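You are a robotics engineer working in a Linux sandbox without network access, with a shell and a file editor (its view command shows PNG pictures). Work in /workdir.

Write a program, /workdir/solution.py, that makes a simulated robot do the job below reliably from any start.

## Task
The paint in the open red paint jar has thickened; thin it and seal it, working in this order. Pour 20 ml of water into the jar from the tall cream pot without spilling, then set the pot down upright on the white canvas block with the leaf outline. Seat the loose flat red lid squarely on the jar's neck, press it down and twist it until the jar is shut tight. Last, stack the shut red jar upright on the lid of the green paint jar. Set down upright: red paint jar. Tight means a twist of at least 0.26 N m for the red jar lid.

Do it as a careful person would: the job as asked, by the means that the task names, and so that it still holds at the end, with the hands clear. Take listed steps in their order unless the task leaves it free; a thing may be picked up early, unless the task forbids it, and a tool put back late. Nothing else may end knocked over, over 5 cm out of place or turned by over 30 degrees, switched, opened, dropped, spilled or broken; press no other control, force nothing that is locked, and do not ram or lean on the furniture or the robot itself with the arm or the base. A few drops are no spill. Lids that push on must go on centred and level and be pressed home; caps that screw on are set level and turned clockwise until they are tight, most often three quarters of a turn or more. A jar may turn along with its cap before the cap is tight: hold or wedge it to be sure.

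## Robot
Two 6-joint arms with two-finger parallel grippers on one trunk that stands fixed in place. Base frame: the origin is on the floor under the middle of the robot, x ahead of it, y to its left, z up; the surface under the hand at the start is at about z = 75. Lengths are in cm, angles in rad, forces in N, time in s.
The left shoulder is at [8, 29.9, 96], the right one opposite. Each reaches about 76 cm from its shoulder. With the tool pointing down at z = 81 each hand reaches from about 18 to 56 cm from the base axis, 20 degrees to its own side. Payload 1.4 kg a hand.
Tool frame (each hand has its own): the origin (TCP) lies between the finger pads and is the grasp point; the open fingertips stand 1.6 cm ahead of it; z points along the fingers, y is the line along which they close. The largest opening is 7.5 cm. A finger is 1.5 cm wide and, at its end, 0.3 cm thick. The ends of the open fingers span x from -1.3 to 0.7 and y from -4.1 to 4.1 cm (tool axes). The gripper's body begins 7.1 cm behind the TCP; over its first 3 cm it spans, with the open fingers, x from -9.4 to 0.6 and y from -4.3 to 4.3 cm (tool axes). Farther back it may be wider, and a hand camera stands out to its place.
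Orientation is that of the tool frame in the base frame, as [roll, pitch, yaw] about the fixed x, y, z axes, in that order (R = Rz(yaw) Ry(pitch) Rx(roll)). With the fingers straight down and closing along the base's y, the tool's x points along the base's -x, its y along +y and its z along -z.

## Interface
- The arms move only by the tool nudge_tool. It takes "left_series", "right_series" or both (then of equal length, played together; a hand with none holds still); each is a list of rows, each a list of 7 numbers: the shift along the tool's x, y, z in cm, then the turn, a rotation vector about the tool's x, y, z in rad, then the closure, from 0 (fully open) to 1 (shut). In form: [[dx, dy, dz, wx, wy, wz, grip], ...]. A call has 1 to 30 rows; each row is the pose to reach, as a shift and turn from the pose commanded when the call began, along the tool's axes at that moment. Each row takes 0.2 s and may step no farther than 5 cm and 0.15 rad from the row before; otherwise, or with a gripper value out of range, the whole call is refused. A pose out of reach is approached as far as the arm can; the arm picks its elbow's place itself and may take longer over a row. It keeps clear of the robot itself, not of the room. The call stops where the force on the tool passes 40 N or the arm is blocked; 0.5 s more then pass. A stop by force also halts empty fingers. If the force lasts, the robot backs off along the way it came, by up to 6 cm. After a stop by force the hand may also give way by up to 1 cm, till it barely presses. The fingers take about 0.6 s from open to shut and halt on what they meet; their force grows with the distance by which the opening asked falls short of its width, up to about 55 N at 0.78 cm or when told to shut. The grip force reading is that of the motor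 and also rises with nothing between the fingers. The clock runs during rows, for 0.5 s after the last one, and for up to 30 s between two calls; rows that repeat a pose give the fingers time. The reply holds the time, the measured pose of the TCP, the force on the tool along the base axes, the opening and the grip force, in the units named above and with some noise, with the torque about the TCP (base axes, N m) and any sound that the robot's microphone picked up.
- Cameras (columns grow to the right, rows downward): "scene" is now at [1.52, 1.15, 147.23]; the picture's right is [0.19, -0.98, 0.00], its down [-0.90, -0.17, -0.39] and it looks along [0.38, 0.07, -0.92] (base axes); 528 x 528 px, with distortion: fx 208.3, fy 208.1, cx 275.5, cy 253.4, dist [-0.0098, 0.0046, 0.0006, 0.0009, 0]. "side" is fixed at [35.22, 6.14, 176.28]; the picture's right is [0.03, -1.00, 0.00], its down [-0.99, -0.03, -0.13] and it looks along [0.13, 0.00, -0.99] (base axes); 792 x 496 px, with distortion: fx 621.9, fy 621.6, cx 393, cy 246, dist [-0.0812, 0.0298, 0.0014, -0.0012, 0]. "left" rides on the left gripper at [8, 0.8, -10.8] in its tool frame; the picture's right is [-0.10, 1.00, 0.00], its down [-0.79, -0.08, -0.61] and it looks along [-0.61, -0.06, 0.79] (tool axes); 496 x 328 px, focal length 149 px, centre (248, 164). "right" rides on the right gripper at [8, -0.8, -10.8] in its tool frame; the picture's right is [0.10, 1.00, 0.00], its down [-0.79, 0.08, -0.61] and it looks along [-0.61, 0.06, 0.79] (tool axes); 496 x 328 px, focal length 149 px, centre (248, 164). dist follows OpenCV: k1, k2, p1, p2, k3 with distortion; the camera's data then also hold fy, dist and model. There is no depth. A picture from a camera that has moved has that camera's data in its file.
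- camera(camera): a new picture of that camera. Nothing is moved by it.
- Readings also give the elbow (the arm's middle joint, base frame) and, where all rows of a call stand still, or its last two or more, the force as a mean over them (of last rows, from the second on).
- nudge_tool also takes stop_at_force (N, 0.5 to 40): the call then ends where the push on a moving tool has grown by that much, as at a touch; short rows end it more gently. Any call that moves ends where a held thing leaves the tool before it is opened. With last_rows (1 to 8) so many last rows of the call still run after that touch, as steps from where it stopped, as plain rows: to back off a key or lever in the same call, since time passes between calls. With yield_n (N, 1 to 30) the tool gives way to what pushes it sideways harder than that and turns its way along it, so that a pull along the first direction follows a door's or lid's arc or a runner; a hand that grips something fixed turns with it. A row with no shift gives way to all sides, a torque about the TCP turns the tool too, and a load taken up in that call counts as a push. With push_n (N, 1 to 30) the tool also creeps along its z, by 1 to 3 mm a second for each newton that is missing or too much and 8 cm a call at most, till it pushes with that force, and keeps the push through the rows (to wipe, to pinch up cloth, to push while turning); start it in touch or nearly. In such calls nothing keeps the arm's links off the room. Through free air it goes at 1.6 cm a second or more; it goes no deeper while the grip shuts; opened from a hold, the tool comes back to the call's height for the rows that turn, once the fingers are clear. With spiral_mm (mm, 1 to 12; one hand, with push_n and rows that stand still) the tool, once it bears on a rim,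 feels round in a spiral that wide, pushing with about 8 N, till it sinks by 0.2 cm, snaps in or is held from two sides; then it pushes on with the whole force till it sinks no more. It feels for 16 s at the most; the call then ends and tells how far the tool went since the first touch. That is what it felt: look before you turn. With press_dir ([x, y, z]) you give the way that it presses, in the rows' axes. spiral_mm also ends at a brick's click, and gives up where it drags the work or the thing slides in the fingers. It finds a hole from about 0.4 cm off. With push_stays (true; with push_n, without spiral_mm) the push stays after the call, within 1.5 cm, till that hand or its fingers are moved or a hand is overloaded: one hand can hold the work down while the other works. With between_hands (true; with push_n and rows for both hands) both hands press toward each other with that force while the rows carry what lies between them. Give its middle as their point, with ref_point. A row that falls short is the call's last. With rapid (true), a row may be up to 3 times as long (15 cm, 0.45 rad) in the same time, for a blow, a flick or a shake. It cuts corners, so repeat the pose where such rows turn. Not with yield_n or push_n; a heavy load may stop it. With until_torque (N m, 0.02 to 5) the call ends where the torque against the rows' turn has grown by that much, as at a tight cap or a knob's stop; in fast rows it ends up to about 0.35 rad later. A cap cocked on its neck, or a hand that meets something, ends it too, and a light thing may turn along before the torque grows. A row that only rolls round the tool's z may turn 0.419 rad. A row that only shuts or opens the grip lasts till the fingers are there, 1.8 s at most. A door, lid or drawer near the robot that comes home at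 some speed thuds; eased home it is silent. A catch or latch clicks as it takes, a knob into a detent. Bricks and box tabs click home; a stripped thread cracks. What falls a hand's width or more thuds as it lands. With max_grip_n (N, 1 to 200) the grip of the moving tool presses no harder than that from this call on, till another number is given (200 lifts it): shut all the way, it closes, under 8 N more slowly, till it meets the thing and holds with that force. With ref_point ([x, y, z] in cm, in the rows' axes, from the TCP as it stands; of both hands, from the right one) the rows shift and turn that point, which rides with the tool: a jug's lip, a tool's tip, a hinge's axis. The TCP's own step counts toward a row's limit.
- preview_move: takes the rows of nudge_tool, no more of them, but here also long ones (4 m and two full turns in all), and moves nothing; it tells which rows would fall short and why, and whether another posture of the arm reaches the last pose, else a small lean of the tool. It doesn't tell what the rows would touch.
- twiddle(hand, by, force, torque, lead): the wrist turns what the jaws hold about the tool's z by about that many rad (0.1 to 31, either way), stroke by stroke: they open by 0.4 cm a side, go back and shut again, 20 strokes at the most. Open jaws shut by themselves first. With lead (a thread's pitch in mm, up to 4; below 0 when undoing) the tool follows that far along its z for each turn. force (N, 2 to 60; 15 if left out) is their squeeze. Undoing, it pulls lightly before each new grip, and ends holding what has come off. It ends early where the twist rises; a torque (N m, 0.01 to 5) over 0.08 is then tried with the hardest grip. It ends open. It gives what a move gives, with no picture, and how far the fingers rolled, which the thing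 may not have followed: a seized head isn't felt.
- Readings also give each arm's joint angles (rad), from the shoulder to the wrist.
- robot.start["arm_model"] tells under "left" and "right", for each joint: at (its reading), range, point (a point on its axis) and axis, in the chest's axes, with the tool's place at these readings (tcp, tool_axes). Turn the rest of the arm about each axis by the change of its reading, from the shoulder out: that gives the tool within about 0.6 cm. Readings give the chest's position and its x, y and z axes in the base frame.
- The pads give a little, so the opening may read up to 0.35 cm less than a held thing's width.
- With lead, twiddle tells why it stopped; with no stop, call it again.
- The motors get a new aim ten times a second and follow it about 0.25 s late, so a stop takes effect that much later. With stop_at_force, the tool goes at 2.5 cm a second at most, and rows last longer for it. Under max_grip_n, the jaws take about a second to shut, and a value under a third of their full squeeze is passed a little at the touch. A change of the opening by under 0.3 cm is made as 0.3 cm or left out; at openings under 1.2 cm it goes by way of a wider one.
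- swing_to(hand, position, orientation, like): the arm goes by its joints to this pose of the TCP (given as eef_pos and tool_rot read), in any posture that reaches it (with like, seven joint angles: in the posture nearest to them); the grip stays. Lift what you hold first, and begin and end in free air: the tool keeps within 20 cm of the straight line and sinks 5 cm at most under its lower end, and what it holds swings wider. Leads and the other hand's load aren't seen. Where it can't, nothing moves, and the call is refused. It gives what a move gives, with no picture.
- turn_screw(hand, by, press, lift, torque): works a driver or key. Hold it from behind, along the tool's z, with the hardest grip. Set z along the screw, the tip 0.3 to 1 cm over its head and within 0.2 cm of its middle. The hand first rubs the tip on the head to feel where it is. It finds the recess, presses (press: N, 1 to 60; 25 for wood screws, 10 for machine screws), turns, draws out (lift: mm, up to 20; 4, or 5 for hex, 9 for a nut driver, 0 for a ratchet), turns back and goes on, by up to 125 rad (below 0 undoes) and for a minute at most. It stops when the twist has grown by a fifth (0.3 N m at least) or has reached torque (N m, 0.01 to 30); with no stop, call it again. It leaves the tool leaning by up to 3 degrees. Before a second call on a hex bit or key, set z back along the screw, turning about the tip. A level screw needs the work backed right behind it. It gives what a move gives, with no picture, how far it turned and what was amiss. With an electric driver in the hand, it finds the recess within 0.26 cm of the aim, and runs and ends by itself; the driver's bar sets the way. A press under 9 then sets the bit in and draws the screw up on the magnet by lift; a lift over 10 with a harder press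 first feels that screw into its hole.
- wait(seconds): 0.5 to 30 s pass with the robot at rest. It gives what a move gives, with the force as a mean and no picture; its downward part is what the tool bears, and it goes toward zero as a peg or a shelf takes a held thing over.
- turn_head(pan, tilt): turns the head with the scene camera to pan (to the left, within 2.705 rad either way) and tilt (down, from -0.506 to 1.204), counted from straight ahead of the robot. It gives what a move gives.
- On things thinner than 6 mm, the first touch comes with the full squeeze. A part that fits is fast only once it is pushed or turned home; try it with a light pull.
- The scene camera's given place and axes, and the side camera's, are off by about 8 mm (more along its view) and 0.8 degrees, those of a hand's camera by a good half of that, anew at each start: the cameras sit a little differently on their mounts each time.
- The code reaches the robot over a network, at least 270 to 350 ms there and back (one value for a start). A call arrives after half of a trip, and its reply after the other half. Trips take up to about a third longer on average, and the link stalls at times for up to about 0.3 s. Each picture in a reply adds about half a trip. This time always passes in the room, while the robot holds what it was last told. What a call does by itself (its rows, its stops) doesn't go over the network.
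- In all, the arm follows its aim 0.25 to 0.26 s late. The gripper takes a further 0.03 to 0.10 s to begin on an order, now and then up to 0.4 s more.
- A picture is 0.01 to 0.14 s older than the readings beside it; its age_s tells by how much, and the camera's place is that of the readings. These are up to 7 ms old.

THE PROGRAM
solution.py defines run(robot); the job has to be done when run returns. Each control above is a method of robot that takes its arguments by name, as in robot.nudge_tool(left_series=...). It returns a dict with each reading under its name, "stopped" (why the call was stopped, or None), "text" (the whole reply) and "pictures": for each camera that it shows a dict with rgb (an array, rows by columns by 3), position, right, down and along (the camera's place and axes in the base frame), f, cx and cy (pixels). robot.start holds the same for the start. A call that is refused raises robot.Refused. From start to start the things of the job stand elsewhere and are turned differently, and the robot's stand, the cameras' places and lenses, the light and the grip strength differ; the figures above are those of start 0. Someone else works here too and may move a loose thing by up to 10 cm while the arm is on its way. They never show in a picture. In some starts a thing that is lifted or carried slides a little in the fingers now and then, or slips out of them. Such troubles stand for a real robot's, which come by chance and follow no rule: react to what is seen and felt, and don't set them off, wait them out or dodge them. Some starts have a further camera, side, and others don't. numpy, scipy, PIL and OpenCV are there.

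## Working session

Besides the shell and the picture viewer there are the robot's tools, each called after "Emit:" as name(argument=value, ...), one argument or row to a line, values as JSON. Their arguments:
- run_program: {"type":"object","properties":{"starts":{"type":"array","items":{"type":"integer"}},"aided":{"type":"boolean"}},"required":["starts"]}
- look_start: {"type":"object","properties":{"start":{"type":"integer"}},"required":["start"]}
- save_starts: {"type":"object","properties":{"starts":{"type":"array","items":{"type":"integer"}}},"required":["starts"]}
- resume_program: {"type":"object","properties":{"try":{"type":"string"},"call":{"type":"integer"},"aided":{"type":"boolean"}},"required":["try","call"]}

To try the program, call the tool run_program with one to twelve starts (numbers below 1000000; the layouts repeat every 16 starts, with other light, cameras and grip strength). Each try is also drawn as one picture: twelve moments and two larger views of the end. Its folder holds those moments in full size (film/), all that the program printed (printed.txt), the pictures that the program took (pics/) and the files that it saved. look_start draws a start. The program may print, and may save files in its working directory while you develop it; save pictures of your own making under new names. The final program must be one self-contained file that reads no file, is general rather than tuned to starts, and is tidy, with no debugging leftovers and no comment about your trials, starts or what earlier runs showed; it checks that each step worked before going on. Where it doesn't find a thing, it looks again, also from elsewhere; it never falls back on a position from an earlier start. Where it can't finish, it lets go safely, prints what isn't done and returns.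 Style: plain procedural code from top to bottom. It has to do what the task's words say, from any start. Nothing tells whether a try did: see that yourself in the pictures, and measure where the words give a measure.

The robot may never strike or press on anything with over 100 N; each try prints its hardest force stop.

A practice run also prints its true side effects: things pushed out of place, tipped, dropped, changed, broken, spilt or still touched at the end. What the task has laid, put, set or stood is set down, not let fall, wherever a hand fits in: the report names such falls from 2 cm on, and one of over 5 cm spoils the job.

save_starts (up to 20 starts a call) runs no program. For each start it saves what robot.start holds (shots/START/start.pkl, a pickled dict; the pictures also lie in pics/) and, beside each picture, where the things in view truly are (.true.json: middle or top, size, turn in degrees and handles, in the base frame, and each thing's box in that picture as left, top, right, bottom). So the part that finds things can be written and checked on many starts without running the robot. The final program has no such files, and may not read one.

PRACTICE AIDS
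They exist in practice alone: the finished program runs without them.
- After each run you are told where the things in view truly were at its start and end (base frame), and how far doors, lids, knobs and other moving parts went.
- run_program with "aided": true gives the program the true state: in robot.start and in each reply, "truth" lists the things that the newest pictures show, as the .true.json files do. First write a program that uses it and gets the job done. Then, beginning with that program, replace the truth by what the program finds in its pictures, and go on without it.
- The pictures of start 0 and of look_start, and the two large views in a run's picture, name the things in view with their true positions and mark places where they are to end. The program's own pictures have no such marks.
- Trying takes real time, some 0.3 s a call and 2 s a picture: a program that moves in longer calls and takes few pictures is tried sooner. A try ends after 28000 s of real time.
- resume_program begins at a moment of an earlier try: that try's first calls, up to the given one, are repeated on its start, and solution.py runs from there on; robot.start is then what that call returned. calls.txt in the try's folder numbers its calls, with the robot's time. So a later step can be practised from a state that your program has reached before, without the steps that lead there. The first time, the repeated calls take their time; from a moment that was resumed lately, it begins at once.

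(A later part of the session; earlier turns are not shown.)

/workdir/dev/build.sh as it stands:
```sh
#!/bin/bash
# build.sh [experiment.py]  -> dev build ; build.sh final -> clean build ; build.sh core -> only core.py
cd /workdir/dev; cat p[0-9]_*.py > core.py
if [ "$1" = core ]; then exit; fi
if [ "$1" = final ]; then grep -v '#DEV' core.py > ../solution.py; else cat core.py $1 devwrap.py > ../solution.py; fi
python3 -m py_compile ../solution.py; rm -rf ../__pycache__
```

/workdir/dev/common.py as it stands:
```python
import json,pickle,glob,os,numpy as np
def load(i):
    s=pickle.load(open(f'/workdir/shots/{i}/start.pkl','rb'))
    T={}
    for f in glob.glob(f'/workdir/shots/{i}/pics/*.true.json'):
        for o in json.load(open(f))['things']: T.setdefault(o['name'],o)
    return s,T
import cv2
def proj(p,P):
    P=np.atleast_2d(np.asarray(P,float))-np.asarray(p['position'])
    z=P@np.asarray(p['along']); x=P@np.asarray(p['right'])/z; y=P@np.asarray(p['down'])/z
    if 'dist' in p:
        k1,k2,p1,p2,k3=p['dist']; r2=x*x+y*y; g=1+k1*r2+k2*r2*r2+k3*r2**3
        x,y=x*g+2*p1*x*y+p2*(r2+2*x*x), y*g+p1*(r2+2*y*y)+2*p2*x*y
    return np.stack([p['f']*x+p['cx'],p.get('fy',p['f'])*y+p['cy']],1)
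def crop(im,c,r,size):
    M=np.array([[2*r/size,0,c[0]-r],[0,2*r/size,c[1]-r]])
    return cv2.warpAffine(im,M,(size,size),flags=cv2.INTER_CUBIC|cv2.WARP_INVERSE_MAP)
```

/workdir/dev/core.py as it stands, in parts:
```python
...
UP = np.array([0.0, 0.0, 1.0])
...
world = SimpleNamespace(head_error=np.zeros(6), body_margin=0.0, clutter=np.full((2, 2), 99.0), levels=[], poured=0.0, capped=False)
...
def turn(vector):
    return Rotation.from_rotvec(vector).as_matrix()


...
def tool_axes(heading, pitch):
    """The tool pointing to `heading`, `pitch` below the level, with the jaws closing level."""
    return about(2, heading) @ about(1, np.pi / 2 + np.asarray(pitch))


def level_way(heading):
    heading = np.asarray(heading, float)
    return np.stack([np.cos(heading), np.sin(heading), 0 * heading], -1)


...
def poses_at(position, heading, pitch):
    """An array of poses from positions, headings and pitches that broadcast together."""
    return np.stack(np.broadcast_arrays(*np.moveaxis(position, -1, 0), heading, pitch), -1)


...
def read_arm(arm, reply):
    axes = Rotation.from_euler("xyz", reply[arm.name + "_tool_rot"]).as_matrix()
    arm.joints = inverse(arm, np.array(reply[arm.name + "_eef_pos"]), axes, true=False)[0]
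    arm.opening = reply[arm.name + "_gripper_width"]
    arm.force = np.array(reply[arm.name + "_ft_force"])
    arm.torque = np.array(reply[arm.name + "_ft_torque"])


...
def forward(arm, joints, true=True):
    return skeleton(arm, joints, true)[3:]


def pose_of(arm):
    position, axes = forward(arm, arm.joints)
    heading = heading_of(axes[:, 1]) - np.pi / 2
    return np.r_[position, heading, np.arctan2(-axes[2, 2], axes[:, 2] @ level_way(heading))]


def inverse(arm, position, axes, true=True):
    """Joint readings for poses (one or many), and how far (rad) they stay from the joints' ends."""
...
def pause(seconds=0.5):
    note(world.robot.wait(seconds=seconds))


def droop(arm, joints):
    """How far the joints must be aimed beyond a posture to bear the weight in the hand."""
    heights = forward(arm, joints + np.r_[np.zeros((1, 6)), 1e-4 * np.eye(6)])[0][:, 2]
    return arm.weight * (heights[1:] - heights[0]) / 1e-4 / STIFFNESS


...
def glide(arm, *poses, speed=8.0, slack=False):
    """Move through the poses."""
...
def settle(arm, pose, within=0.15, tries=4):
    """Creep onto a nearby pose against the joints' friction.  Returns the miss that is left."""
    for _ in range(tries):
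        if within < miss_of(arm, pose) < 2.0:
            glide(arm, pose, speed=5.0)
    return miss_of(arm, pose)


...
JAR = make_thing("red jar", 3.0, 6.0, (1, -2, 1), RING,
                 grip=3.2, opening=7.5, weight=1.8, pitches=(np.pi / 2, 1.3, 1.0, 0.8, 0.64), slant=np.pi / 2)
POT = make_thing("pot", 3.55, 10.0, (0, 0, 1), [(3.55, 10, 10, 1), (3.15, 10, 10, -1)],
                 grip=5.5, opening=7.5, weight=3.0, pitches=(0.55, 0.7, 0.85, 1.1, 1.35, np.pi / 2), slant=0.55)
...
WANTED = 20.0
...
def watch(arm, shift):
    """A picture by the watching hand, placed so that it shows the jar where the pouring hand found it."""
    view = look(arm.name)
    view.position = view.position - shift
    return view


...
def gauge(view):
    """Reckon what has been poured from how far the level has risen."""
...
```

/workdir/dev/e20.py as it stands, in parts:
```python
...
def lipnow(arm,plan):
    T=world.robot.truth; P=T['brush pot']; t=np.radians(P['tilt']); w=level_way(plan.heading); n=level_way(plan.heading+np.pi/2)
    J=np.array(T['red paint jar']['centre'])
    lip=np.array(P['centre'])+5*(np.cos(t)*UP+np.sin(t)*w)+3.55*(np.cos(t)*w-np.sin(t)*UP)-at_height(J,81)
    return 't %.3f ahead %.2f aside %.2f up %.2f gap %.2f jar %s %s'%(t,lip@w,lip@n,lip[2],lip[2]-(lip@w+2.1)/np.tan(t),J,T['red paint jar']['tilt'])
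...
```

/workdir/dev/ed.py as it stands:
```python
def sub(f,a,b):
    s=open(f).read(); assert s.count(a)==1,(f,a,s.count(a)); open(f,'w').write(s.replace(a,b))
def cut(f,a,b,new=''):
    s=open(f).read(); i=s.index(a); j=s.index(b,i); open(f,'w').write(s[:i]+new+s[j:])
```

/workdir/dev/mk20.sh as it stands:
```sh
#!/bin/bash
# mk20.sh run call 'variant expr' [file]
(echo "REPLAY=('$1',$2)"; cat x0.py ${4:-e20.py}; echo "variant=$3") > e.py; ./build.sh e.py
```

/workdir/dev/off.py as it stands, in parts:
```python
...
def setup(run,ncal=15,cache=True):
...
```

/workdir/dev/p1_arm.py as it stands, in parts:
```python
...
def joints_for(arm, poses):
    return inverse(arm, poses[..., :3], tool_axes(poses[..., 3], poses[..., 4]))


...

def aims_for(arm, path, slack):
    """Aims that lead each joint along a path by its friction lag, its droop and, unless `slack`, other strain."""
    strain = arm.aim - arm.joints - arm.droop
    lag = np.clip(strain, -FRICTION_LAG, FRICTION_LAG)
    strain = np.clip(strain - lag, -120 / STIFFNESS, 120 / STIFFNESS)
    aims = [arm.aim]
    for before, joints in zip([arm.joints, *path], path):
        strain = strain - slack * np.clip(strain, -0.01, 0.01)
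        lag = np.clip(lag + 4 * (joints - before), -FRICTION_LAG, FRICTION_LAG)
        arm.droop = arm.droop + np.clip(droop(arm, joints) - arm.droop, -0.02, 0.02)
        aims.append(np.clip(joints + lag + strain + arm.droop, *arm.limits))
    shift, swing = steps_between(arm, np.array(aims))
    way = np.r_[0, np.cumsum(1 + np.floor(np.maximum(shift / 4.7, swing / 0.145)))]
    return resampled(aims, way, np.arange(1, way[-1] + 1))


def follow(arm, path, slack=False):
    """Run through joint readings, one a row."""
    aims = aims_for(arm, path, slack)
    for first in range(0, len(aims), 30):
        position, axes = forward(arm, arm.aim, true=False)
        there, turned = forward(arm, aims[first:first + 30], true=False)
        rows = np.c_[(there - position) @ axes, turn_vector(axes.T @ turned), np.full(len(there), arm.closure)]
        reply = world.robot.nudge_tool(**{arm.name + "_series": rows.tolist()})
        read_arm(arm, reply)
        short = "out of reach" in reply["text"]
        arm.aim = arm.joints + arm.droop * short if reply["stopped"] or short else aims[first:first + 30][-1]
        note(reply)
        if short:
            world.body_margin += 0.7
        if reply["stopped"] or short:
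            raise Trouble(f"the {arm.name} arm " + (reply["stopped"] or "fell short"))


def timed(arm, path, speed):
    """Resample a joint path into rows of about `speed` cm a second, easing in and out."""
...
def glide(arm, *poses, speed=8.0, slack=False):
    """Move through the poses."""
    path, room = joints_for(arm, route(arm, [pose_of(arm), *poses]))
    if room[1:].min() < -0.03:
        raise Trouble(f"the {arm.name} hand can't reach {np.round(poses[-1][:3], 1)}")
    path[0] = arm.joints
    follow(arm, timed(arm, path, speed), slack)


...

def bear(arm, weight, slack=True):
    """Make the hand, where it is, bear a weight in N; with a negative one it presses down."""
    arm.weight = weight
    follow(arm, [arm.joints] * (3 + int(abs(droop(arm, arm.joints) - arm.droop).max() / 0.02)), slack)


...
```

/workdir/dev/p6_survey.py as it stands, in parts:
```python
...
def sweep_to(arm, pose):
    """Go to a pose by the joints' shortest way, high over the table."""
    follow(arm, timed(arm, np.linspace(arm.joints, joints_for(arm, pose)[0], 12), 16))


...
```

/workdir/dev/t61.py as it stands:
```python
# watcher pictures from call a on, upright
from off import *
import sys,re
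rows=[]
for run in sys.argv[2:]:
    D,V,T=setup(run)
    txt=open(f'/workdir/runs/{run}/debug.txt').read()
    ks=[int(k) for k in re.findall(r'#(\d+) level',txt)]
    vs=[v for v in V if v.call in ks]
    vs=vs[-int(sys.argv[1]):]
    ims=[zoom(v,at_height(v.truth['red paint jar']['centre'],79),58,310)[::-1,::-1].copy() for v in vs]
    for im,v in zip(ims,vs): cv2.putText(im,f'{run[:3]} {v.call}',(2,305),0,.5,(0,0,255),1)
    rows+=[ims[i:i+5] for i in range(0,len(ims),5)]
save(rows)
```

Emit:
resume_program(
  try="047_start214",
  call=212,
  aided=true,
)

```text
start 214: the program ran to its end; ended at 611 s after 71 calls; force stops 0; side effects: brush pot is still touched; picture: runs/050_start214/film.png
truly, at the start (base frame, cm): brush pot middle [41.8, 7.5, 80.0], turned -167.0 degrees; red paint jar middle [49.6, 34.4, 78.0], turned 130.0 degrees; leaf canvas block middle [46.1, -13.1, 75.8], turned 37.0 degrees; green paint jar middle [58.0, 12.2, 78.0], turned -45.0 degrees; red jar lid middle [37.0, 20.2, 75.7], turned -180.0 degrees; juice cup middle [68.6, -21.0, 79.9], turned 180.0 degrees; water bottle middle [78.2, -30.6, 89.4], turned 158.0 degrees; green jar lid middle [58.0, 12.2, 80.6], turned -45.0 degrees; green bottle cap middle [78.2, -30.6, 103.3], turned 158.0 degrees; bottle side tripod leg middle [77.2, -48.8, 76.3], turned to -0.0 degrees (shut 0.0, open 72.0)
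truly, at the end (base frame, cm): brush pot middle [32.4, -6.0, 81.5], turned -148.0 degrees; red paint jar middle [33.4, 2.4, 78.0], turned -34.0 degrees; leaf canvas block middle [46.1, -13.1, 75.8], turned 37.0 degrees; green paint jar middle [58.0, 12.2, 78.0], turned -45.0 degrees; green jar lid middle [58.0, 12.2, 80.6], turned -45.0 degrees; red jar lid middle [37.0, 20.2, 75.7], turned -180.0 degrees; yellow jar lid middle [68.0, 11.0, 80.6], turned -36.0 degrees; yellow paint jar middle [68.0, 11.0, 78.0], turned -36.0 degrees; juice cup middle [68.6, -21.0, 79.9], turned 180.0 degrees; flower canvas block middle [84.0, 23.0, 75.8], turned -87.0 degrees; blue round brush middle [77.5, 42.0, 75.5], turned -175.0 degrees
truly, parts that move: bottle side tripod leg turns from 0 (shut) to 72 (open) degrees: -0 at the start, -0 to -0 on the way, -0 at the end; ink pad lid turns from 0 (shut) to 175 (open) degrees: 175 at the start, 175 to 175 on the way, 175 at the end
#218 1.210 -0.3 t 0.960 ahead 0.29 aside 0.20 up 1.66 gap -0.02 jar [33.6  2.2 78. ] 0 [ 2.6  2.6 -3.4]
#221 1.230 -0.4 t 0.977 ahead 0.45 aside 0.07 up 1.85 gap 0.14 jar [33.5  2.3 78. ] 0 [-1.6 -3.7 -2.9]
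#224 1.250 0.1 t 0.995 ahead 0.38 aside -0.01 up 1.95 gap 0.34 jar [33.5  2.3 78. ] 0 [-2.5 -4.  -2.3]
#227 1.270 0.1 t 1.012 ahead 0.30 aside 0.06 up 1.64 gap 0.14 jar [33.5  2.3 78. ] 0 [-2.  -4.  -2.8]
#230 1.290 -0.4 t 1.030 ahead 0.29 aside 0.06 up 1.53 gap 0.10 jar [33.5  2.3 78. ] 0 [-2.3 -4.  -1.7]
#233 1.310 0.0 t 1.065 ahead 0.28 aside -0.08 up 1.52 gap 0.20 jar [33.5  2.3 78. ] 0 [-0.7 -2.7 -1.8]
#236 1.330 0.2 t 1.082 ahead 0.33 aside -0.01 up 1.31 gap 0.02 jar [33.5  2.3 78. ] 0 [-2.4 -3.1 -2.6]
#239 1.350 0.1 t 1.100 ahead 0.24 aside 0.06 up 1.21 gap 0.01 jar [33.5  2.3 78. ] 0 [-2.2 -4.5 -2.3]
#242 1.370 0.2 t 1.117 ahead 0.30 aside -0.01 up 1.20 gap 0.03 jar [33.5  2.3 78. ] 0 [-1.3 -2.8 -2.5]
#245 1.390 0.3 t 1.134 ahead 0.28 aside -0.01 up 1.20 gap 0.08 jar [33.5  2.3 78. ] 0 [-2.8 -4.1 -3.6]
#248 1.410 0.3 t 1.152 ahead 0.28 aside -0.15 up 1.09 gap 0.03 jar [33.5  2.3 78. ] 0 [-2.3 -5.  -1.4]
#251 1.430 0.4 t 1.169 ahead 0.24 aside -0.01 up 1.09 gap 0.09 jar [33.5  2.3 78. ] 0 [-2.6 -4.4 -2.4]
#254 1.450 0.1 t 1.187 ahead 0.22 aside -0.01 up 0.98 gap 0.05 jar [33.5  2.3 78. ] 0 [-2.6 -5.3 -2.1]
#257 1.470 -0.0 t 1.204 ahead 0.27 aside -0.07 up 0.98 gap 0.07 jar [33.5  2.3 78. ] 0 [-2.9 -5.3 -1.5]
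#260 1.490 -0.3 t 1.239 ahead 0.13 aside -0.01 up 0.77 gap 0.00 jar [33.5  2.3 78. ] 0 [-2.  -5.2 -1.2]
#263 1.510 -0.2 t 1.257 ahead 0.18 aside -0.07 up 0.77 gap 0.03 jar [33.5  2.3 78. ] 0 [-2.1 -4.2 -1.4]
#266 1.530 -0.3 t 1.274 ahead 0.21 aside 0.01 up 0.67 gap -0.04 jar [33.5  2.3 78. ] 0 [-2.5 -5.1 -0.4]
#269 1.550 7.2 t 1.292 ahead 0.18 aside 0.01 up 0.67 gap 0.01 jar [33.5  2.4 78. ] 0 [-2.4 -5.   0.2]
#272 1.570 13.7 t 1.326 ahead 0.10 aside 0.01 up 0.57 gap 0.02 jar [33.5  2.4 78. ] 0 [ 0.3  0.1 -0.5]
#275 1.589 17.6 t 1.344 ahead 0.14 aside -0.06 up 0.57 gap 0.05 jar [33.5  2.3 78. ] 0 [-1.  -3.3  2.3]
#278 1.596 18.3 t 1.344 ahead 0.14 aside -0.06 up 0.57 gap 0.05 jar [33.5  2.4 78. ] 0 [-2.1 -5.1  0.1]
#281 1.602 18.7 t 1.344 ahead 0.14 aside -0.06 up 0.57 gap 0.05 jar [33.5  2.4 78. ] 0 [-1.2 -4.3  0.7]
#283 poured 19.6 ml
```

```bash
cd /workdir/dev; python3 t61.py 5 049_start203 050_start214
```

```text
calibration: 89 pairs of pictures agree within 0.51 px
calibration: 87 pairs of pictures agree within 0.51 px
```

View /workdir/dev/m.png

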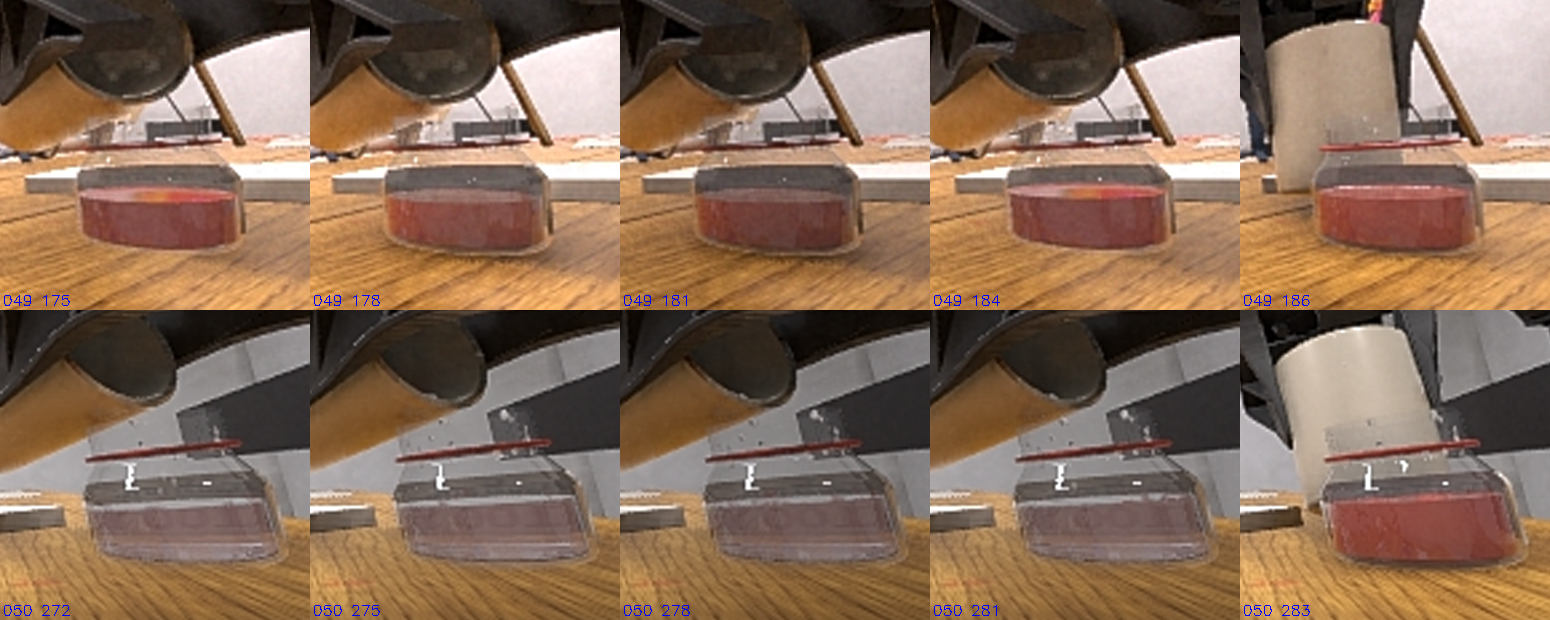

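```bash
cd /workdir/dev
cat >> e20.py <<'EOF'
def rest_pose(load,foot,heading,tilt,gap,overhang=2.2):
    ahead = overhang * np.sin(tilt) - gap * np.cos(tilt) - 2.1
    up = overhang * np.cos(tilt) + gap * np.sin(tilt) + JAR.height
    lip = foot + ahead * level_way(heading) + up * UP
    in_hand = load.foot + np.array([POT.radius, 0, POT.height]) @ tool_axes(0, load.pitch)
    return poses_at(lip - tool_axes(heading, load.pitch + tilt) @ in_hand, heading, load.pitch + tilt)
def light(push,step,after=0):
  def variant(arm,watcher,plan,path,shift):
    P=lambda t,g: rest_pose(arm.load,JAR.foot,plan.heading,t,g)
    def gap():
        p=pose_of(arm); t=p[4]-arm.load.pitch
        return (p-P(t,0))[:3]@(np.sin(t)*UP-np.cos(t)*level_way(plan.heading))
    tilt=1.12
    glide(arm,P(tilt,.7),speed=4); settle(arm,P(tilt,.7),tries=2)
    while world.poured < WANTED - 1 and tilt<1.6:
        tilt += np.clip((WANTED - world.poured) / 500, 0.006, step)
        glide(arm, P(tilt,max(gap()-push,-1.0)), speed=6, slack=True); pause(2.5); f=arm.force
        gauge(watch(watcher, shift)); print(f'{tilt:.3f} {pose_of(arm)[4]-arm.load.pitch:.3f} g {gap():.2f} {world.poured:.1f}',lipnow(arm,plan).replace('ahead ','').replace('aside ','').replace('up ','').replace(' 78. ',''))
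    for _ in range(after):
        pause(2); gauge(watch(watcher, shift)); print(f'{world.poured:.1f}')
  return variant
EOF
./mk20.sh 047_start214 212 'light(0.35,0.025,4)'
```

```text
(no output)
```

Emit:
resume_program(
  try="047_start214",
  call=212,
  aided=true,
)

```text
start 214: the program ran to its end; ended at 586 s after 55 calls; force stops 0; side effects: brush pot is still touched; picture: runs/051_start214/film.png
truly, at the start (base frame, cm): brush pot middle [41.8, 7.5, 80.0], turned -167.0 degrees; red paint jar middle [49.6, 34.4, 78.0], turned 130.0 degrees; leaf canvas block middle [46.1, -13.1, 75.8], turned 37.0 degrees; green paint jar middle [58.0, 12.2, 78.0], turned -45.0 degrees; red jar lid middle [37.0, 20.2, 75.7], turned -180.0 degrees; juice cup middle [68.6, -21.0, 79.9], turned 180.0 degrees; water bottle middle [78.2, -30.6, 89.4], turned 158.0 degrees; green jar lid middle [58.0, 12.2, 80.6], turned -45.0 degrees; green bottle cap middle [78.2, -30.6, 103.3], turned 158.0 degrees; bottle side tripod leg middle [77.2, -48.8, 76.3], turned to -0.0 degrees (shut 0.0, open 72.0)
truly, at the end (base frame, cm): brush pot middle [32.7, -6.3, 81.7], turned -144.0 degrees; red paint jar middle [33.9, 1.8, 78.0], turned -34.0 degrees; leaf canvas block middle [46.1, -13.1, 75.8], turned 37.0 degrees; green paint jar middle [58.0, 12.2, 78.0], turned -45.0 degrees; green jar lid middle [58.0, 12.2, 80.6], turned -45.0 degrees; red jar lid middle [37.0, 20.2, 75.7], turned -180.0 degrees; yellow jar lid middle [68.0, 11.0, 80.6], turned -36.0 degrees; yellow paint jar middle [68.0, 11.0, 78.0], turned -36.0 degrees; juice cup middle [68.6, -21.0, 79.9], turned 180.0 degrees; flower canvas block middle [84.0, 23.0, 75.8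], turned -87.0 degrees; blue round brush middle [77.5, 42.0, 75.5], turned -175.0 degrees
truly, parts that move: bottle side tripod leg turns from 0 (shut) to 72 (open) degrees: -0 at the start, -0 to -0 on the way, -0 at the end
#218 1.145 1.141 g 0.41 -0.2 t 1.134 -0.08 0.03 1.30 gap 0.35 jar [33.9  1.8] 0
#221 1.170 1.161 g 0.11 -0.3 t 1.152 0.13 -0.16 0.99 gap -0.00 jar [33.9  1.8] 0
#224 1.195 1.194 g 0.12 -0.2 t 1.187 0.08 -0.02 0.98 gap 0.10 jar [33.9  1.8] 0
#227 1.220 1.220 g 0.15 -0.1 t 1.204 0.19 -0.01 0.88 gap -0.00 jar [33.9  1.8] 0
#230 1.245 1.245 g 0.10 -0.2 t 1.239 0.13 -0.01 0.77 gap 0.00 jar [33.9  1.8] 0
#233 1.270 1.272 g 0.10 0.0 t 1.257 0.18 -0.07 0.77 gap 0.03 jar [33.9  1.8] 0
#236 1.295 1.297 g 0.13 4.5 t 1.292 0.11 -0.07 0.67 gap 0.03 jar [33.9  1.8] 0
#239 1.320 1.319 g 0.14 12.0 t 1.309 0.22 -0.06 0.67 gap 0.04 jar [33.9  1.8] 0
#242 1.336 1.336 g 0.13 16.0 t 1.326 0.26 -0.12 0.57 gap -0.02 jar [33.9  1.8] 0
#245 1.344 1.349 g 0.13 17.6 t 1.344 0.22 -0.12 0.57 gap 0.03 jar [33.9  1.8] 0
#248 1.350 1.350 g 0.16 18.1 t 1.344 0.22 -0.12 0.57 gap 0.03 jar [33.9  1.8] 0
#251 1.356 1.355 g 0.14 18.3 t 1.344 0.22 -0.12 0.57 gap 0.03 jar [33.9  1.8] 0
#254 1.362 1.361 g 0.11 18.9 t 1.344 0.22 -0.12 0.57 gap 0.03 jar [33.9  1.8] 0
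#257 1.368 1.371 g 0.14 20.6 t 1.361 0.17 -0.12 0.47 gap -0.02 jar [33.9  1.8] 0
#259 21.3
#261 21.5
#263 21.5
#265 21.3
#267 poured 21.6 ml
```

```bash
cd /workdir/dev; ./mk20.sh 047_start203 109 'light(0.35,0.025,4)'
```

```text
(no output)
```

Emit:
resume_program(
  try="047_start203",
  call=109,
  aided=true,
)

```text
start 203: the program ran to its end; ended at 334 s after 44 calls; force stops 0; side effects: brush pot is still touched; picture: runs/052_start203/film.png
truly, at the start (base frame, cm): brush pot middle [41.6, 1.4, 80.0], turned -5.0 degrees; red paint jar middle [45.4, 32.7, 78.0], turned -100.0 degrees; leaf canvas block middle [40.0, -12.0, 75.8], turned -172.0 degrees; green paint jar middle [58.0, 19.4, 78.0], turned -45.0 degrees; red jar lid middle [37.0, 27.4, 75.7], turned -180.0 degrees; juice cup middle [68.6, -21.0, 79.9], turned 180.0 degrees; water bottle middle [78.2, -30.6, 89.4], turned 158.0 degrees; green jar lid middle [58.0, 19.4, 80.6], turned -45.0 degrees; green bottle cap middle [78.2, -30.6, 103.3], turned 158.0 degrees; bottle side tripod leg middle [77.2, -48.8, 76.3], turned to -0.0 degrees (shut 0.0, open 72.0)
truly, at the end (base frame, cm): brush pot middle [38.6, 2.2, 81.5], turned 59.0 degrees; red paint jar middle [33.4, 8.4, 78.0], turned 0.0 degrees; leaf canvas block middle [40.0, -12.0, 75.8], turned -172.0 degrees; green paint jar middle [58.0, 19.4, 78.0], turned -45.0 degrees; red jar lid middle [37.0, 27.4, 75.7], turned -180.0 degrees; green jar lid middle [58.0, 19.4, 80.6], turned -45.0 degrees; yellow jar lid middle [68.0, 18.2, 80.6], turned -36.0 degrees; yellow paint jar middle [68.0, 18.2, 78.0], turned -36.0 degrees; juice cup middle [68.6, -21.0, 79.9], turned 180.0 degrees;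 sponge middle [58.0, 57.0, 76.6]; blue round brush middle [77.5, 42.0, 75.5], turned -175.0 degrees
truly, parts that move: bottle side tripod leg turns from 0 (shut) to 72 (open) degrees: -0 at the start, -0 to -0 on the way, -0 at the end
#113 1.145 1.142 g 0.32 0.4 t 1.134 -0.32 -0.20 1.00 gap 0.16 jar [33.5  8.3] 0
#116 1.170 1.172 g 0.14 0.2 t 1.169 -0.22 -0.24 0.79 gap -0.01 jar [33.5  8.3] 0
#119 1.195 1.200 g 0.12 0.1 t 1.187 -0.33 -0.29 0.68 gap -0.03 jar [33.5  8.3] 0
#122 1.220 1.226 g 0.13 -0.2 t 1.222 -0.21 -0.19 0.67 gap -0.01 jar [33.5  8.3] 0
#125 1.245 1.251 g 0.12 -0.3 t 1.239 -0.24 -0.19 0.67 gap 0.03 jar [33.5  8.4] 0
#128 1.270 1.275 g 0.08 -0.5 t 1.257 -0.27 -0.19 0.57 gap -0.02 jar [33.5  8.4] 0
#131 1.295 1.299 g 0.07 2.8 t 1.274 -0.26 -0.28 0.57 gap 0.00 jar [33.4  8.4] 0
#134 1.320 1.318 g 0.12 5.5 t 1.292 -0.12 -0.18 0.57 gap -0.00 jar [33.4  8.4] 0
#137 1.345 1.346 g 0.11 11.9 t 1.326 -0.14 -0.26 0.47 gap -0.02 jar [33.4  8.4] 0
#140 1.361 1.358 g 0.13 14.5 t 1.326 -0.09 -0.35 0.47 gap -0.04 jar [33.4  8.4] 0
#143 1.372 1.391 g 0.15 26.1 t 1.361 -0.17 -0.35 0.37 gap -0.04 jar [33.5  8.3 78.1] 2
#145 27.3
#147 27.4
#149 27.7
#151 27.6
#153 poured 29.4 ml
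```

```bash
cd /workdir/dev; cat > t62.py <<'EOF'
# joints against aims (mrad) for an arm between calls a and b
from off import *
import sys
run,a,b,name=sys.argv[1],int(sys.argv[2]),int(sys.argv[3]),sys.argv[4]
D,V,T=setup(run); arm=getattr(world,name); read_arm(arm,D['start']); aim=arm.joints; last=None
np.set_printoptions(precision=0,suppress=True,linewidth=200,formatter={'float':lambda x:'%4.0f'%x})
for k,e in enumerate(D['log'][:b]):
    r=e['reply']
    if isinstance(r,tuple) or name+'_eef_pos' not in r: continue
    rows=e['kw'].get(name+'_series')
    if rows:
        p,R=forward(arm,aim,true=False); row=np.array(rows[-1]); aim=inverse(arm,p+R@row[:3],R@turn(row[3:6]),true=False)[0]
    read_arm(arm,r)
    if r['stopped']: aim=arm.joints
    if k+1>=a and (rows or e['name']=='wait'):
        arm.weight=3
        if last is None: last=arm.joints; print('J',arm.joints*1000); J=np.array([(np.r_[pose_of(arm)] if 0 else (lambda q:(setattr(arm,'joints',q),pose_of(arm))[1])(last+1e-3*d)) for d in np.r_[np.zeros((1,6)),np.eye(6)]]); arm.joints=last; print('dtilt/dq %',(J[1:,4]-J[0,4])*1e5,'dz/dq',(J[1:,2]-J[0,2])*1e3)
        print(k+1,e['name'][:4],len(rows or []),'moved',(arm.joints-last)*1000,'lead',(aim-arm.joints-droop(arm,arm.joints))*1000,'pitch %.3f'%pose_of(arm)[4]); last=arm.joints
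EOF
python3 t62.py 052_start203 112 145 right; python3 t62.py 051_start214 217 257 right | grep -v wait;  python3 t62.py 051_start214 217 257 left | grep -v wait
```

```text
calibration: 89 pairs of pictures agree within 0.51 px
J [1004  882 1193 1036 1816 -1578]
dtilt/dq % [   0   -5   -5   -5  100   -0] dz/dq [   0  -45  -25   -1    9   -0]
112 wait 0 moved [   0    0    0    0    0    0] lead [   4   14   -2   -0    9    3] pitch 1.845
114 nudg 1 moved [  13    5    3   -7   29   11] lead [   4   16   10   -8    5    5] pitch 1.874
115 wait 0 moved [  -0   -1    2   -1   -0   -2] lead [   4   17    7   -7    5    7] pitch 1.874
117 nudg 1 moved [   7    1    9  -11   28    6] lead [   7   21    3   -2    2   12] pitch 1.903
118 wait 0 moved [   0    0   -1    1    0    0] lead [   7   21    4   -3    2   12] pitch 1.903
120 nudg 1 moved [  11    8  -10   12   26   19] lead [   6   16   -2   -4    0    3] pitch 1.929
121 wait 0 moved [   0    1   -1    0    0    0] lead [   6   15   -1   -4    0    2] pitch 1.929
123 nudg 1 moved [   9    0    5   -6   24    8] lead [   5   18   13  -12    1    4] pitch 1.953
124 wait 0 moved [   0    2   -3    3    1    1] lead [   5   16   16  -15    0    3] pitch 1.954
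126 nudg 1 moved [   8   -0   10  -11   24    4] lead [   5   20    6   -5    1    8] pitch 1.978
127 wait 0 moved [  -0   -0    1   -0   -0   -0] lead [   6   20    6   -4    1    8] pitch 1.978
129 nudg 1 moved [   8    4   -1   -0   23    8] lead [   6   20   -7    6    3   10] pitch 2.001
130 wait 0 moved [   0   -3    5   -6    0   -1] lead [   6   23  -12   12    3   11] pitch 2.001
132 nudg 1 moved [   9    5   -6    8   19   17] lead [   6   23  -10    8    8    4] pitch 2.021
133 wait 0 moved [   0    0    0   -0    0    0] lead [   6   23  -11    8    8    4] pitch 2.021
135 nudg 1 moved [  10    7   -3    5   28    8] lead [   4   21   -8    5    5    5] pitch 2.049
136 wait 0 moved [  -0    0   -0   -1   -0   -0] lead [   4   21   -8    5    5    5] pitch 2.049
138 nudg 1 moved [   3    4   -5   -0   12    1] lead [   6   19   -4   -7   10   11] pitch 2.061
139 wait 0 moved [   0   -0    1   -1    0    0] lead [   6   20   -5   -6   10   10] pitch 2.061
141 nudg 1 moved [   6    1   11  -12   33    4] lead [   4   21   -2    6  -14   11] pitch 2.094
142 wait 0 moved [   0   -1    2   -2   -0   -1] lead [   4   22   -5    8  -14   12] pitch 2.094
144 wait 0 moved [   0   -0    0   -0    0    0] lead [   4   22   -5    8  -14   12] pitch 2.094
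calibration: 87 pairs of pictures agree within 0.51 px
J [ 859  704 1467 1006 1677 -1313]
dtilt/dq % [   0   17   17   17   98    0] dz/dq [   0  -39  -22    1    6   -0]
219 nudg 1 moved [  12    6    3  -15   21   13] lead [   4   18    4    2   13    5] pitch 1.712
222 nudg 1 moved [  13    8  -10   15   31   13] lead [   4   21   -6    3    7    6] pitch 1.745
225 nudg 1 moved [  10    6   -6    8   25   11] lead [   4   22   -7    4    6    6] pitch 1.771
228 nudg 1 moved [  10    6   -5    4   22   10] lead [   4   23  -10    8    7    7] pitch 1.794
231 nudg 1 moved [  10   13  -16   17   25   13] lead [   3   17   -2   -2    4    5] pitch 1.823
234 nudg 1 moved [  10    3   -0   -2   24   12] lead [   3   22   -0   -8    4    4] pitch 1.847
237 nudg 1 moved [   7   13  -17   20   19   10] lead [   5   18   -3   -0    7    5] pitch 1.870
240 nudg 1 moved [   8    4   -3    0   17   11] lead [   2   20    4   -6    5    2] pitch 1.886
243 nudg 1 moved [   5   -1    6   -5   13    2] lead [  -0   23    6   -2   -2    1] pitch 1.900
246 nudg 1 moved [  -4    3   -5    8    0    3] lead [  -2   23  -10    9   -9    4] pitch 1.901
249 nudg 1 moved [   5    5   -8    7    4    2] lead [   3   19   -4    5    4    5] pitch 1.906
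252 nudg 1 moved [   2    1    1   -1    6    5] lead [   3   21    7   -3    5    3] pitch 1.912
255 nudg 1 moved [   2    2   -1    4    9    1] lead [   3   22    7   -3    1    4] pitch 1.922
J [ 180  522 2298 -553  799 -546]
dtilt/dq % [   0   62   62   62   52   -0] dz/dq [   0  -40  -27  -13   -6   -0]
```

```bash
cd /workdir/dev; cat >> e20.py <<'EOF'
def lighter(push,step,after=0):
  def variant(arm,watcher,plan,path,shift):
    P=lambda t,g: rest_pose(arm.load,JAR.foot,plan.heading,t,g)
    def gap():
        p=pose_of(arm); t=p[4]-arm.load.pitch
        return (p-P(t,0))[:3]@(np.sin(t)*UP-np.cos(t)*level_way(plan.heading))
    tilt=1.12
    glide(arm,P(tilt,.7),speed=4); settle(arm,P(tilt,.7),tries=2); gs=[]
    for _ in range(5):
        tilt+=0.015; glide(arm, P(tilt,gap()-.35), speed=6, slack=True); gs.append(gap())
    g=gap(); print(np.array(gs))
    while world.poured < WANTED - 1 and tilt<1.6:
        tilt += np.clip((WANTED - world.poured) / 500, 0.006, step)
        glide(arm, P(tilt,g-push), speed=6, slack=True); pause(2.5); f=arm.force
        gauge(watch(watcher, shift)); print(f'{tilt:.3f} {pose_of(arm)[4]-arm.load.pitch:.3f} g {gap():.2f} {world.poured:.1f}',lipnow(arm,plan).replace('ahead ','').replace('aside ','').replace('up ','').replace(' 78. ',''))
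    for _ in range(after):
        pause(2); gauge(watch(watcher, shift)); print(f'{world.poured:.1f}')
  return variant
EOF
./mk20.sh 047_start203 109 'lighter(0.0,0.025,2)'
```

```text
(no output)
```

Emit:
resume_program(
  try="047_start203",
  call=109,
  aided=true,
)

```text
start 203: the program ran to its end; ended at 312 s after 33 calls; force stops 0; side effects: brush pot is still touched; picture: runs/053_start203/film.png
truly, at the start (base frame, cm): brush pot middle [41.6, 1.4, 80.0], turned -5.0 degrees; red paint jar middle [45.4, 32.7, 78.0], turned -100.0 degrees; leaf canvas block middle [40.0, -12.0, 75.8], turned -172.0 degrees; green paint jar middle [58.0, 19.4, 78.0], turned -45.0 degrees; red jar lid middle [37.0, 27.4, 75.7], turned -180.0 degrees; juice cup middle [68.6, -21.0, 79.9], turned 180.0 degrees; water bottle middle [78.2, -30.6, 89.4], turned 158.0 degrees; green jar lid middle [58.0, 19.4, 80.6], turned -45.0 degrees; green bottle cap middle [78.2, -30.6, 103.3], turned 158.0 degrees; bottle side tripod leg middle [77.2, -48.8, 76.3], turned to -0.0 degrees (shut 0.0, open 72.0)
truly, at the end (base frame, cm): brush pot middle [38.7, 1.9, 81.6], turned 57.0 degrees; red paint jar middle [33.5, 8.4, 78.0], turned 0.0 degrees; leaf canvas block middle [40.0, -12.0, 75.8], turned -172.0 degrees; green paint jar middle [58.0, 19.4, 78.0], turned -45.0 degrees; red jar lid middle [37.0, 27.4, 75.7], turned -180.0 degrees; green jar lid middle [58.0, 19.4, 80.6], turned -45.0 degrees; yellow jar lid middle [68.0, 18.2, 80.6], turned -36.0 degrees; yellow paint jar middle [68.0, 18.2, 78.0], turned -36.0 degrees; juice cup middle [68.6, -21.0, 79.9], turned 180.0 degrees; sponge middle [58.0, 57.0, 76.6]; blue round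 brush middle [77.5, 42.0, 75.5], turned -175.0 degrees
truly, parts that move: bottle side tripod leg turns from 0 (shut) to 72 (open) degrees: -0 at the start, -0 to -0 on the way, -0 at the end
#115 [0.32 0.17 0.14 0.12 0.12]
#118 1.220 1.217 g 0.15 0.3 t 1.204 -0.01 -0.09 0.78 gap -0.02 jar [33.5  8.3] 0
#121 1.245 1.236 g 0.25 0.2 t 1.222 -0.01 -0.53 0.87 gap 0.11 jar [33.5  8.3] 0
#124 1.270 1.275 g 0.15 -0.3 t 1.257 -0.19 -0.14 0.57 gap -0.05 jar [33.5  8.3] 0
#127 1.295 1.293 g 0.13 2.7 t 1.274 -0.13 -0.09 0.57 gap -0.03 jar [33.5  8.4] 0
#130 1.320 1.314 g 0.27 5.1 t 1.292 -0.12 -0.18 0.77 gap 0.20 jar [33.5  8.4] 0
#133 1.345 1.334 g 0.24 12.5 t 1.309 0.02 -0.08 0.67 gap 0.10 jar [33.5  8.4] 0
#136 1.360 1.358 g 0.27 19.7 t 1.344 -0.06 -0.08 0.57 gap 0.09 jar [33.5  8.4] 0
#138 19.6
#140 19.7
#142 poured 19.8 ml
```

```bash
cd /workdir/dev; ./mk20.sh 047_start211 114 'lighter(-0.2,0.012,0)'
```

```text
(no output)
```

Emit:
resume_program(
  try="047_start211",
  call=114,
  aided=true,
)

```text
start 211: the program ran to its end; ended at 342 s after 46 calls; force stops 0; side effects: brush pot is still touched; picture: runs/054_start211/film.png
truly, at the start (base frame, cm): brush pot middle [40.4, 2.7, 80.0], turned -126.0 degrees; red paint jar middle [38.9, 24.0, 78.0], turned 12.0 degrees; leaf canvas block middle [40.0, -16.9, 75.8], turned -168.0 degrees; green paint jar middle [59.6, 7.0, 78.0], turned -45.0 degrees; red jar lid middle [38.6, 15.0, 75.7], turned -180.0 degrees; juice cup middle [63.6, -16.0, 79.9], turned 180.0 degrees; water bottle middle [73.2, -25.6, 89.4], turned 158.0 degrees; green bottle cap middle [73.2, -25.6, 103.3], turned 158.0 degrees; bottle side tripod leg middle [72.2, -43.8, 76.3], turned to -0.0 degrees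 (shut 0.0, open 72.0); camera swivel middle [75.1, -47.0, 92.4], turned to -0.0 degrees (shut -90.0, open 90.0); stick camera middle [75.1, -47.1, 83.7], turned 158.0 degrees; camera head middle [75.1, -47.0, 94.7], turned to -0.0 degrees (shut -30.0, open 30.0); green jar lid middle [59.6, 7.0, 80.6], turned -45.0 degrees; back tripod leg middle [74.1, -51.2, 76.3], turned to -0.0 degrees (shut 0.0, open 72.0); table easel middle [64.8, -64.3, 95.8], turned 144.0 degrees; framed basket painting middle [60.7, -64.2, 101.9], turned 144.0 degrees
truly, at the end (base frame, cm): brush pot middle [35.2, 2.2, 81.6], turned -49.0 degrees; red paint jar middle [31.3, 9.6, 78.0], turned 4.0 degrees; leaf canvas block middle [40.0, -16.9, 75.8], turned -168.0 degrees; green paint jar middle [59.6, 7.0, 78.0], turned -45.0 degrees; red jar lid middle [38.6, 15.0, 75.7], turned -180.0 degrees; green jar lid middle [59.6, 7.0, 80.6], turned -45.0 degrees; juice cup middle [63.6, -16.0, 79.9], turned 180.0 degrees; yellow jar lid middle [69.6, 5.8, 80.6], turned -36.0 degrees; yellow paint jar middle [69.6, 5.8, 78.0], turned -36.0 degrees; sponge middle [53.0, 62.0, 76.6]; blue round brush middle [72.5, 47.0, 75.5], turned -175.0 degrees; flower canvas block middle [79.0, 28.0, 75.8], turned -87.0 degrees; red round brush middle [72.3, 51.1, 75.5], turned -175.0 degrees
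truly, parts that move: bottle side tripod leg turns from 0 (shut) to 72 (open) degrees: -0 at the start, -0 to -0 on the way, -0 at the end; camera swivel turns from -90 (shut) to 90 (open) degrees: -0 at the start, -0 to -0 on the way, -0 at the end; camera head turns from -30 (shut) to 30 (open) degrees: -0 at the start, -0 to -0 on the way, -0 at the end; back tripod leg turns from 0 (shut) to 72 (open) degrees: -0 at the start, -0 to -0 on the way, -0 at the end
#122 [ 0.45  0.1  -0.19 -0.31 -0.33]
#125 1.207 1.206 g -0.21 -0.4 t 1.204 0.11 -0.06 0.88 gap 0.03 jar [31.3  9.6] 0
#128 1.219 1.218 g -0.14 -0.2 t 1.204 0.27 0.07 0.98 gap 0.07 jar [31.3  9.6] 0
#131 1.231 1.227 g -0.10 0.2 t 1.222 0.16 0.01 0.97 gap 0.15 jar [31.3  9.6] 0
#134 1.243 1.241 g -0.16 -0.1 t 1.222 0.23 -0.07 0.87 gap 0.03 jar [31.3  9.6] 0
#137 1.255 1.250 g -0.16 -0.0 t 1.239 0.31 -0.36 0.87 gap 0.04 jar [31.3  9.6] 0
#140 1.267 1.268 g -0.09 3.7 t 1.257 0.23 -0.15 0.87 gap 0.11 jar [31.3  9.6] 0
#143 1.279 1.278 g -0.14 3.8 t 1.274 0.28 -0.08 0.77 gap 0.04 jar [31.3  9.6] 0
#146 1.291 1.290 g -0.15 6.1 t 1.274 0.34 -0.16 0.87 gap 0.12 jar [31.3  9.6] 0
#149 1.303 1.294 g -0.18 6.8 t 1.292 0.34 -0.52 0.67 gap -0.04 jar [31.3  9.6] 0
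#152 1.315 1.320 g -0.26 13.9 t 1.309 0.14 -0.01 0.57 gap -0.04 jar [31.3  9.6] 0
#155 1.327 1.326 g -0.09 14.7 t 1.309 0.27 -0.16 0.77 gap 0.13 jar [31.3  9.6] 0
#158 1.338 1.335 g -0.21 19.5 t 1.326 0.37 -0.17 0.57 gap -0.05 jar [31.3  9.6] 0
#160 poured 20.5 ml
```

```bash
cd /workdir/dev; python3 t61.py 5 053_start203 054_start211
```

```text
calibration: 89 pairs of pictures agree within 0.51 px
calibration: 91 pairs of pictures agree within 0.49 px
```

View /workdir/dev/m.png

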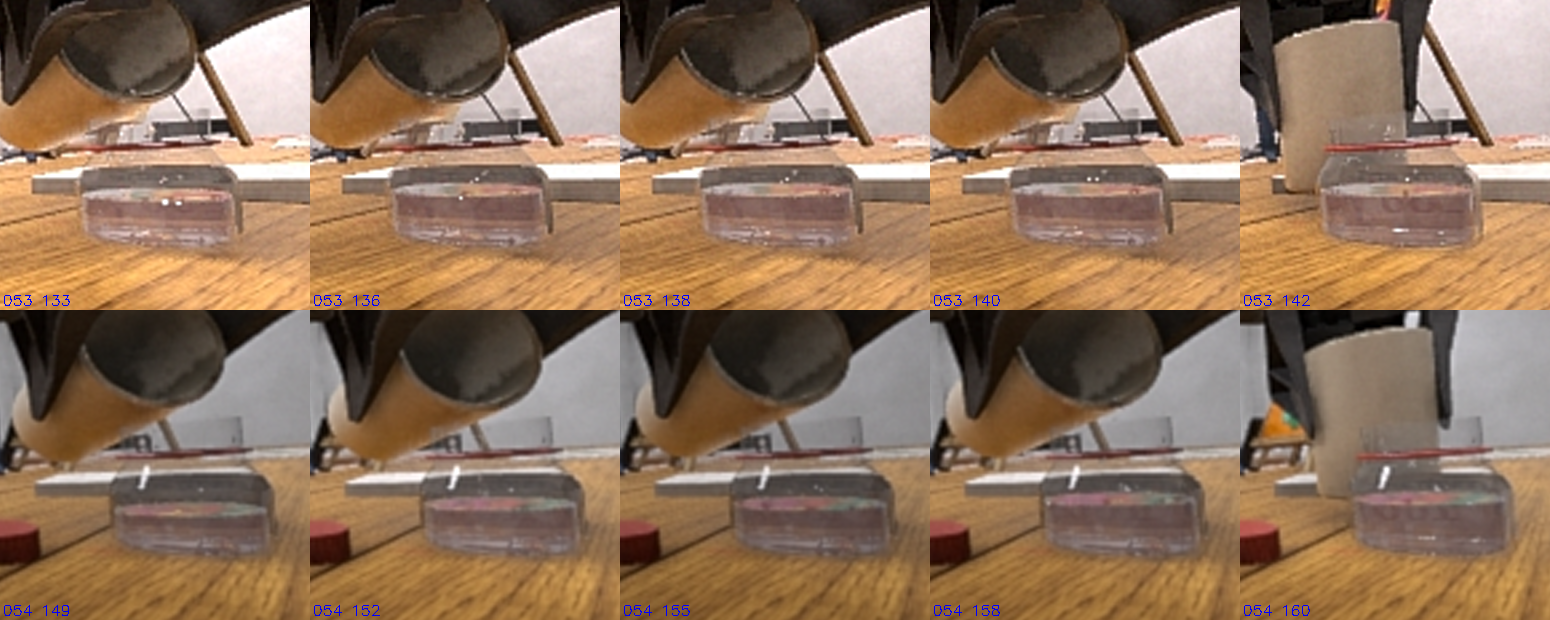

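```bash
cd /workdir/dev; python3 - <<'EOF'
from ed import *
sub('p1_arm.py','''def follow(arm, path, slack=False):
    """Run through joint readings, one a row."""
    aims = aims_for(arm, path, slack)
    for first''','''def follow(arm, aims):
    """Aim the joints at these readings, one a row."""
    for first''')
sub('p1_arm.py','follow(arm, timed(arm, path, speed), slack)','follow(arm, aims_for(arm, timed(arm, path, speed), slack))')
sub('p1_arm.py','follow(arm, [arm.joints] * (3 + int(abs(droop(arm, arm.joints) - arm.droop).max() / 0.02)), slack)','''rows = 3 + int(abs(droop(arm, arm.joints) - arm.droop).max() / 0.02)
    follow(arm, aims_for(arm, [arm.joints] * rows, slack=True))''')
sub('p1_arm.py','def bear(arm, weight, slack=True):','def bear(arm, weight):')
sub('p1_arm.py','def aims_for(arm, path, slack):','def aims_for(arm, path, slack=False):')
sub('p6_survey.py','follow(arm, timed(arm, np.linspace(arm.joints, joints_for(arm, pose)[0], 12), 16))','follow(arm, aims_for(arm, timed(arm, np.linspace(arm.joints, joints_for(arm, pose)[0], 12), 16)))')
EOF
grep -n "follow(\|bear(.*slack" p*.py
cat >> e20.py <<'EOF'
def openloop(push,step,after=0):
  def variant(arm,watcher,plan,path,shift):
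    P=lambda t,g: rest_pose(arm.load,JAR.foot,plan.heading,t,g)
    def gap():
        p=pose_of(arm); t=p[4]-arm.load.pitch
        return (p-P(t,0))[:3]@(np.sin(t)*UP-np.cos(t)*level_way(plan.heading))
    tilt=1.10
    glide(arm,P(tilt,.7),speed=4); settle(arm,P(tilt,.7),tries=2); gs=[]
    for _ in range(5):
        tilt+=0.015; glide(arm, P(tilt,gap()-.35), speed=6, slack=True); gs.append(gap())
    g=gap(); print(np.array(gs))
    tilts=np.arange(tilt+.01,1.6,.005); aims=aims_for(arm,joints_for(arm,np.array([P(t,g-push) for t in tilts]))[0],True); n=0
    while world.poured < WANTED - 1 and tilt<1.6:
        n+=int(np.clip((WANTED - world.poured) / 500, 0.006, step)/.005); tilt=tilts[n]
        follow(arm,aims[n:n+1]); pause(2.5); f=arm.force
        gauge(watch(watcher, shift)); print(f'{tilt:.3f} {pose_of(arm)[4]-arm.load.pitch:.3f} g {gap():.2f} {world.poured:.1f}',lipnow(arm,plan).replace('ahead ','').replace('aside ','').replace('up ','').replace(' 78. ',''))
    for _ in range(after):
        pause(2); gauge(watch(watcher, shift)); print(f'{world.poured:.1f}')
  return variant
EOF
./mk20.sh 047_start203 109 'openloop(0.05,0.021,0)'
```

```text
p1_arm.py:223:def follow(arm, aims):
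p1_arm.py:266:    follow(arm, aims_for(arm, timed(arm, path, speed), slack))
p1_arm.py:287:    follow(arm, aims_for(arm, [arm.joints] * rows, slack=True))
p6_survey.py:156:    follow(arm, aims_for(arm, timed(arm, np.linspace(arm.joints, joints_for(arm, pose)[0], 12), 16)))
```

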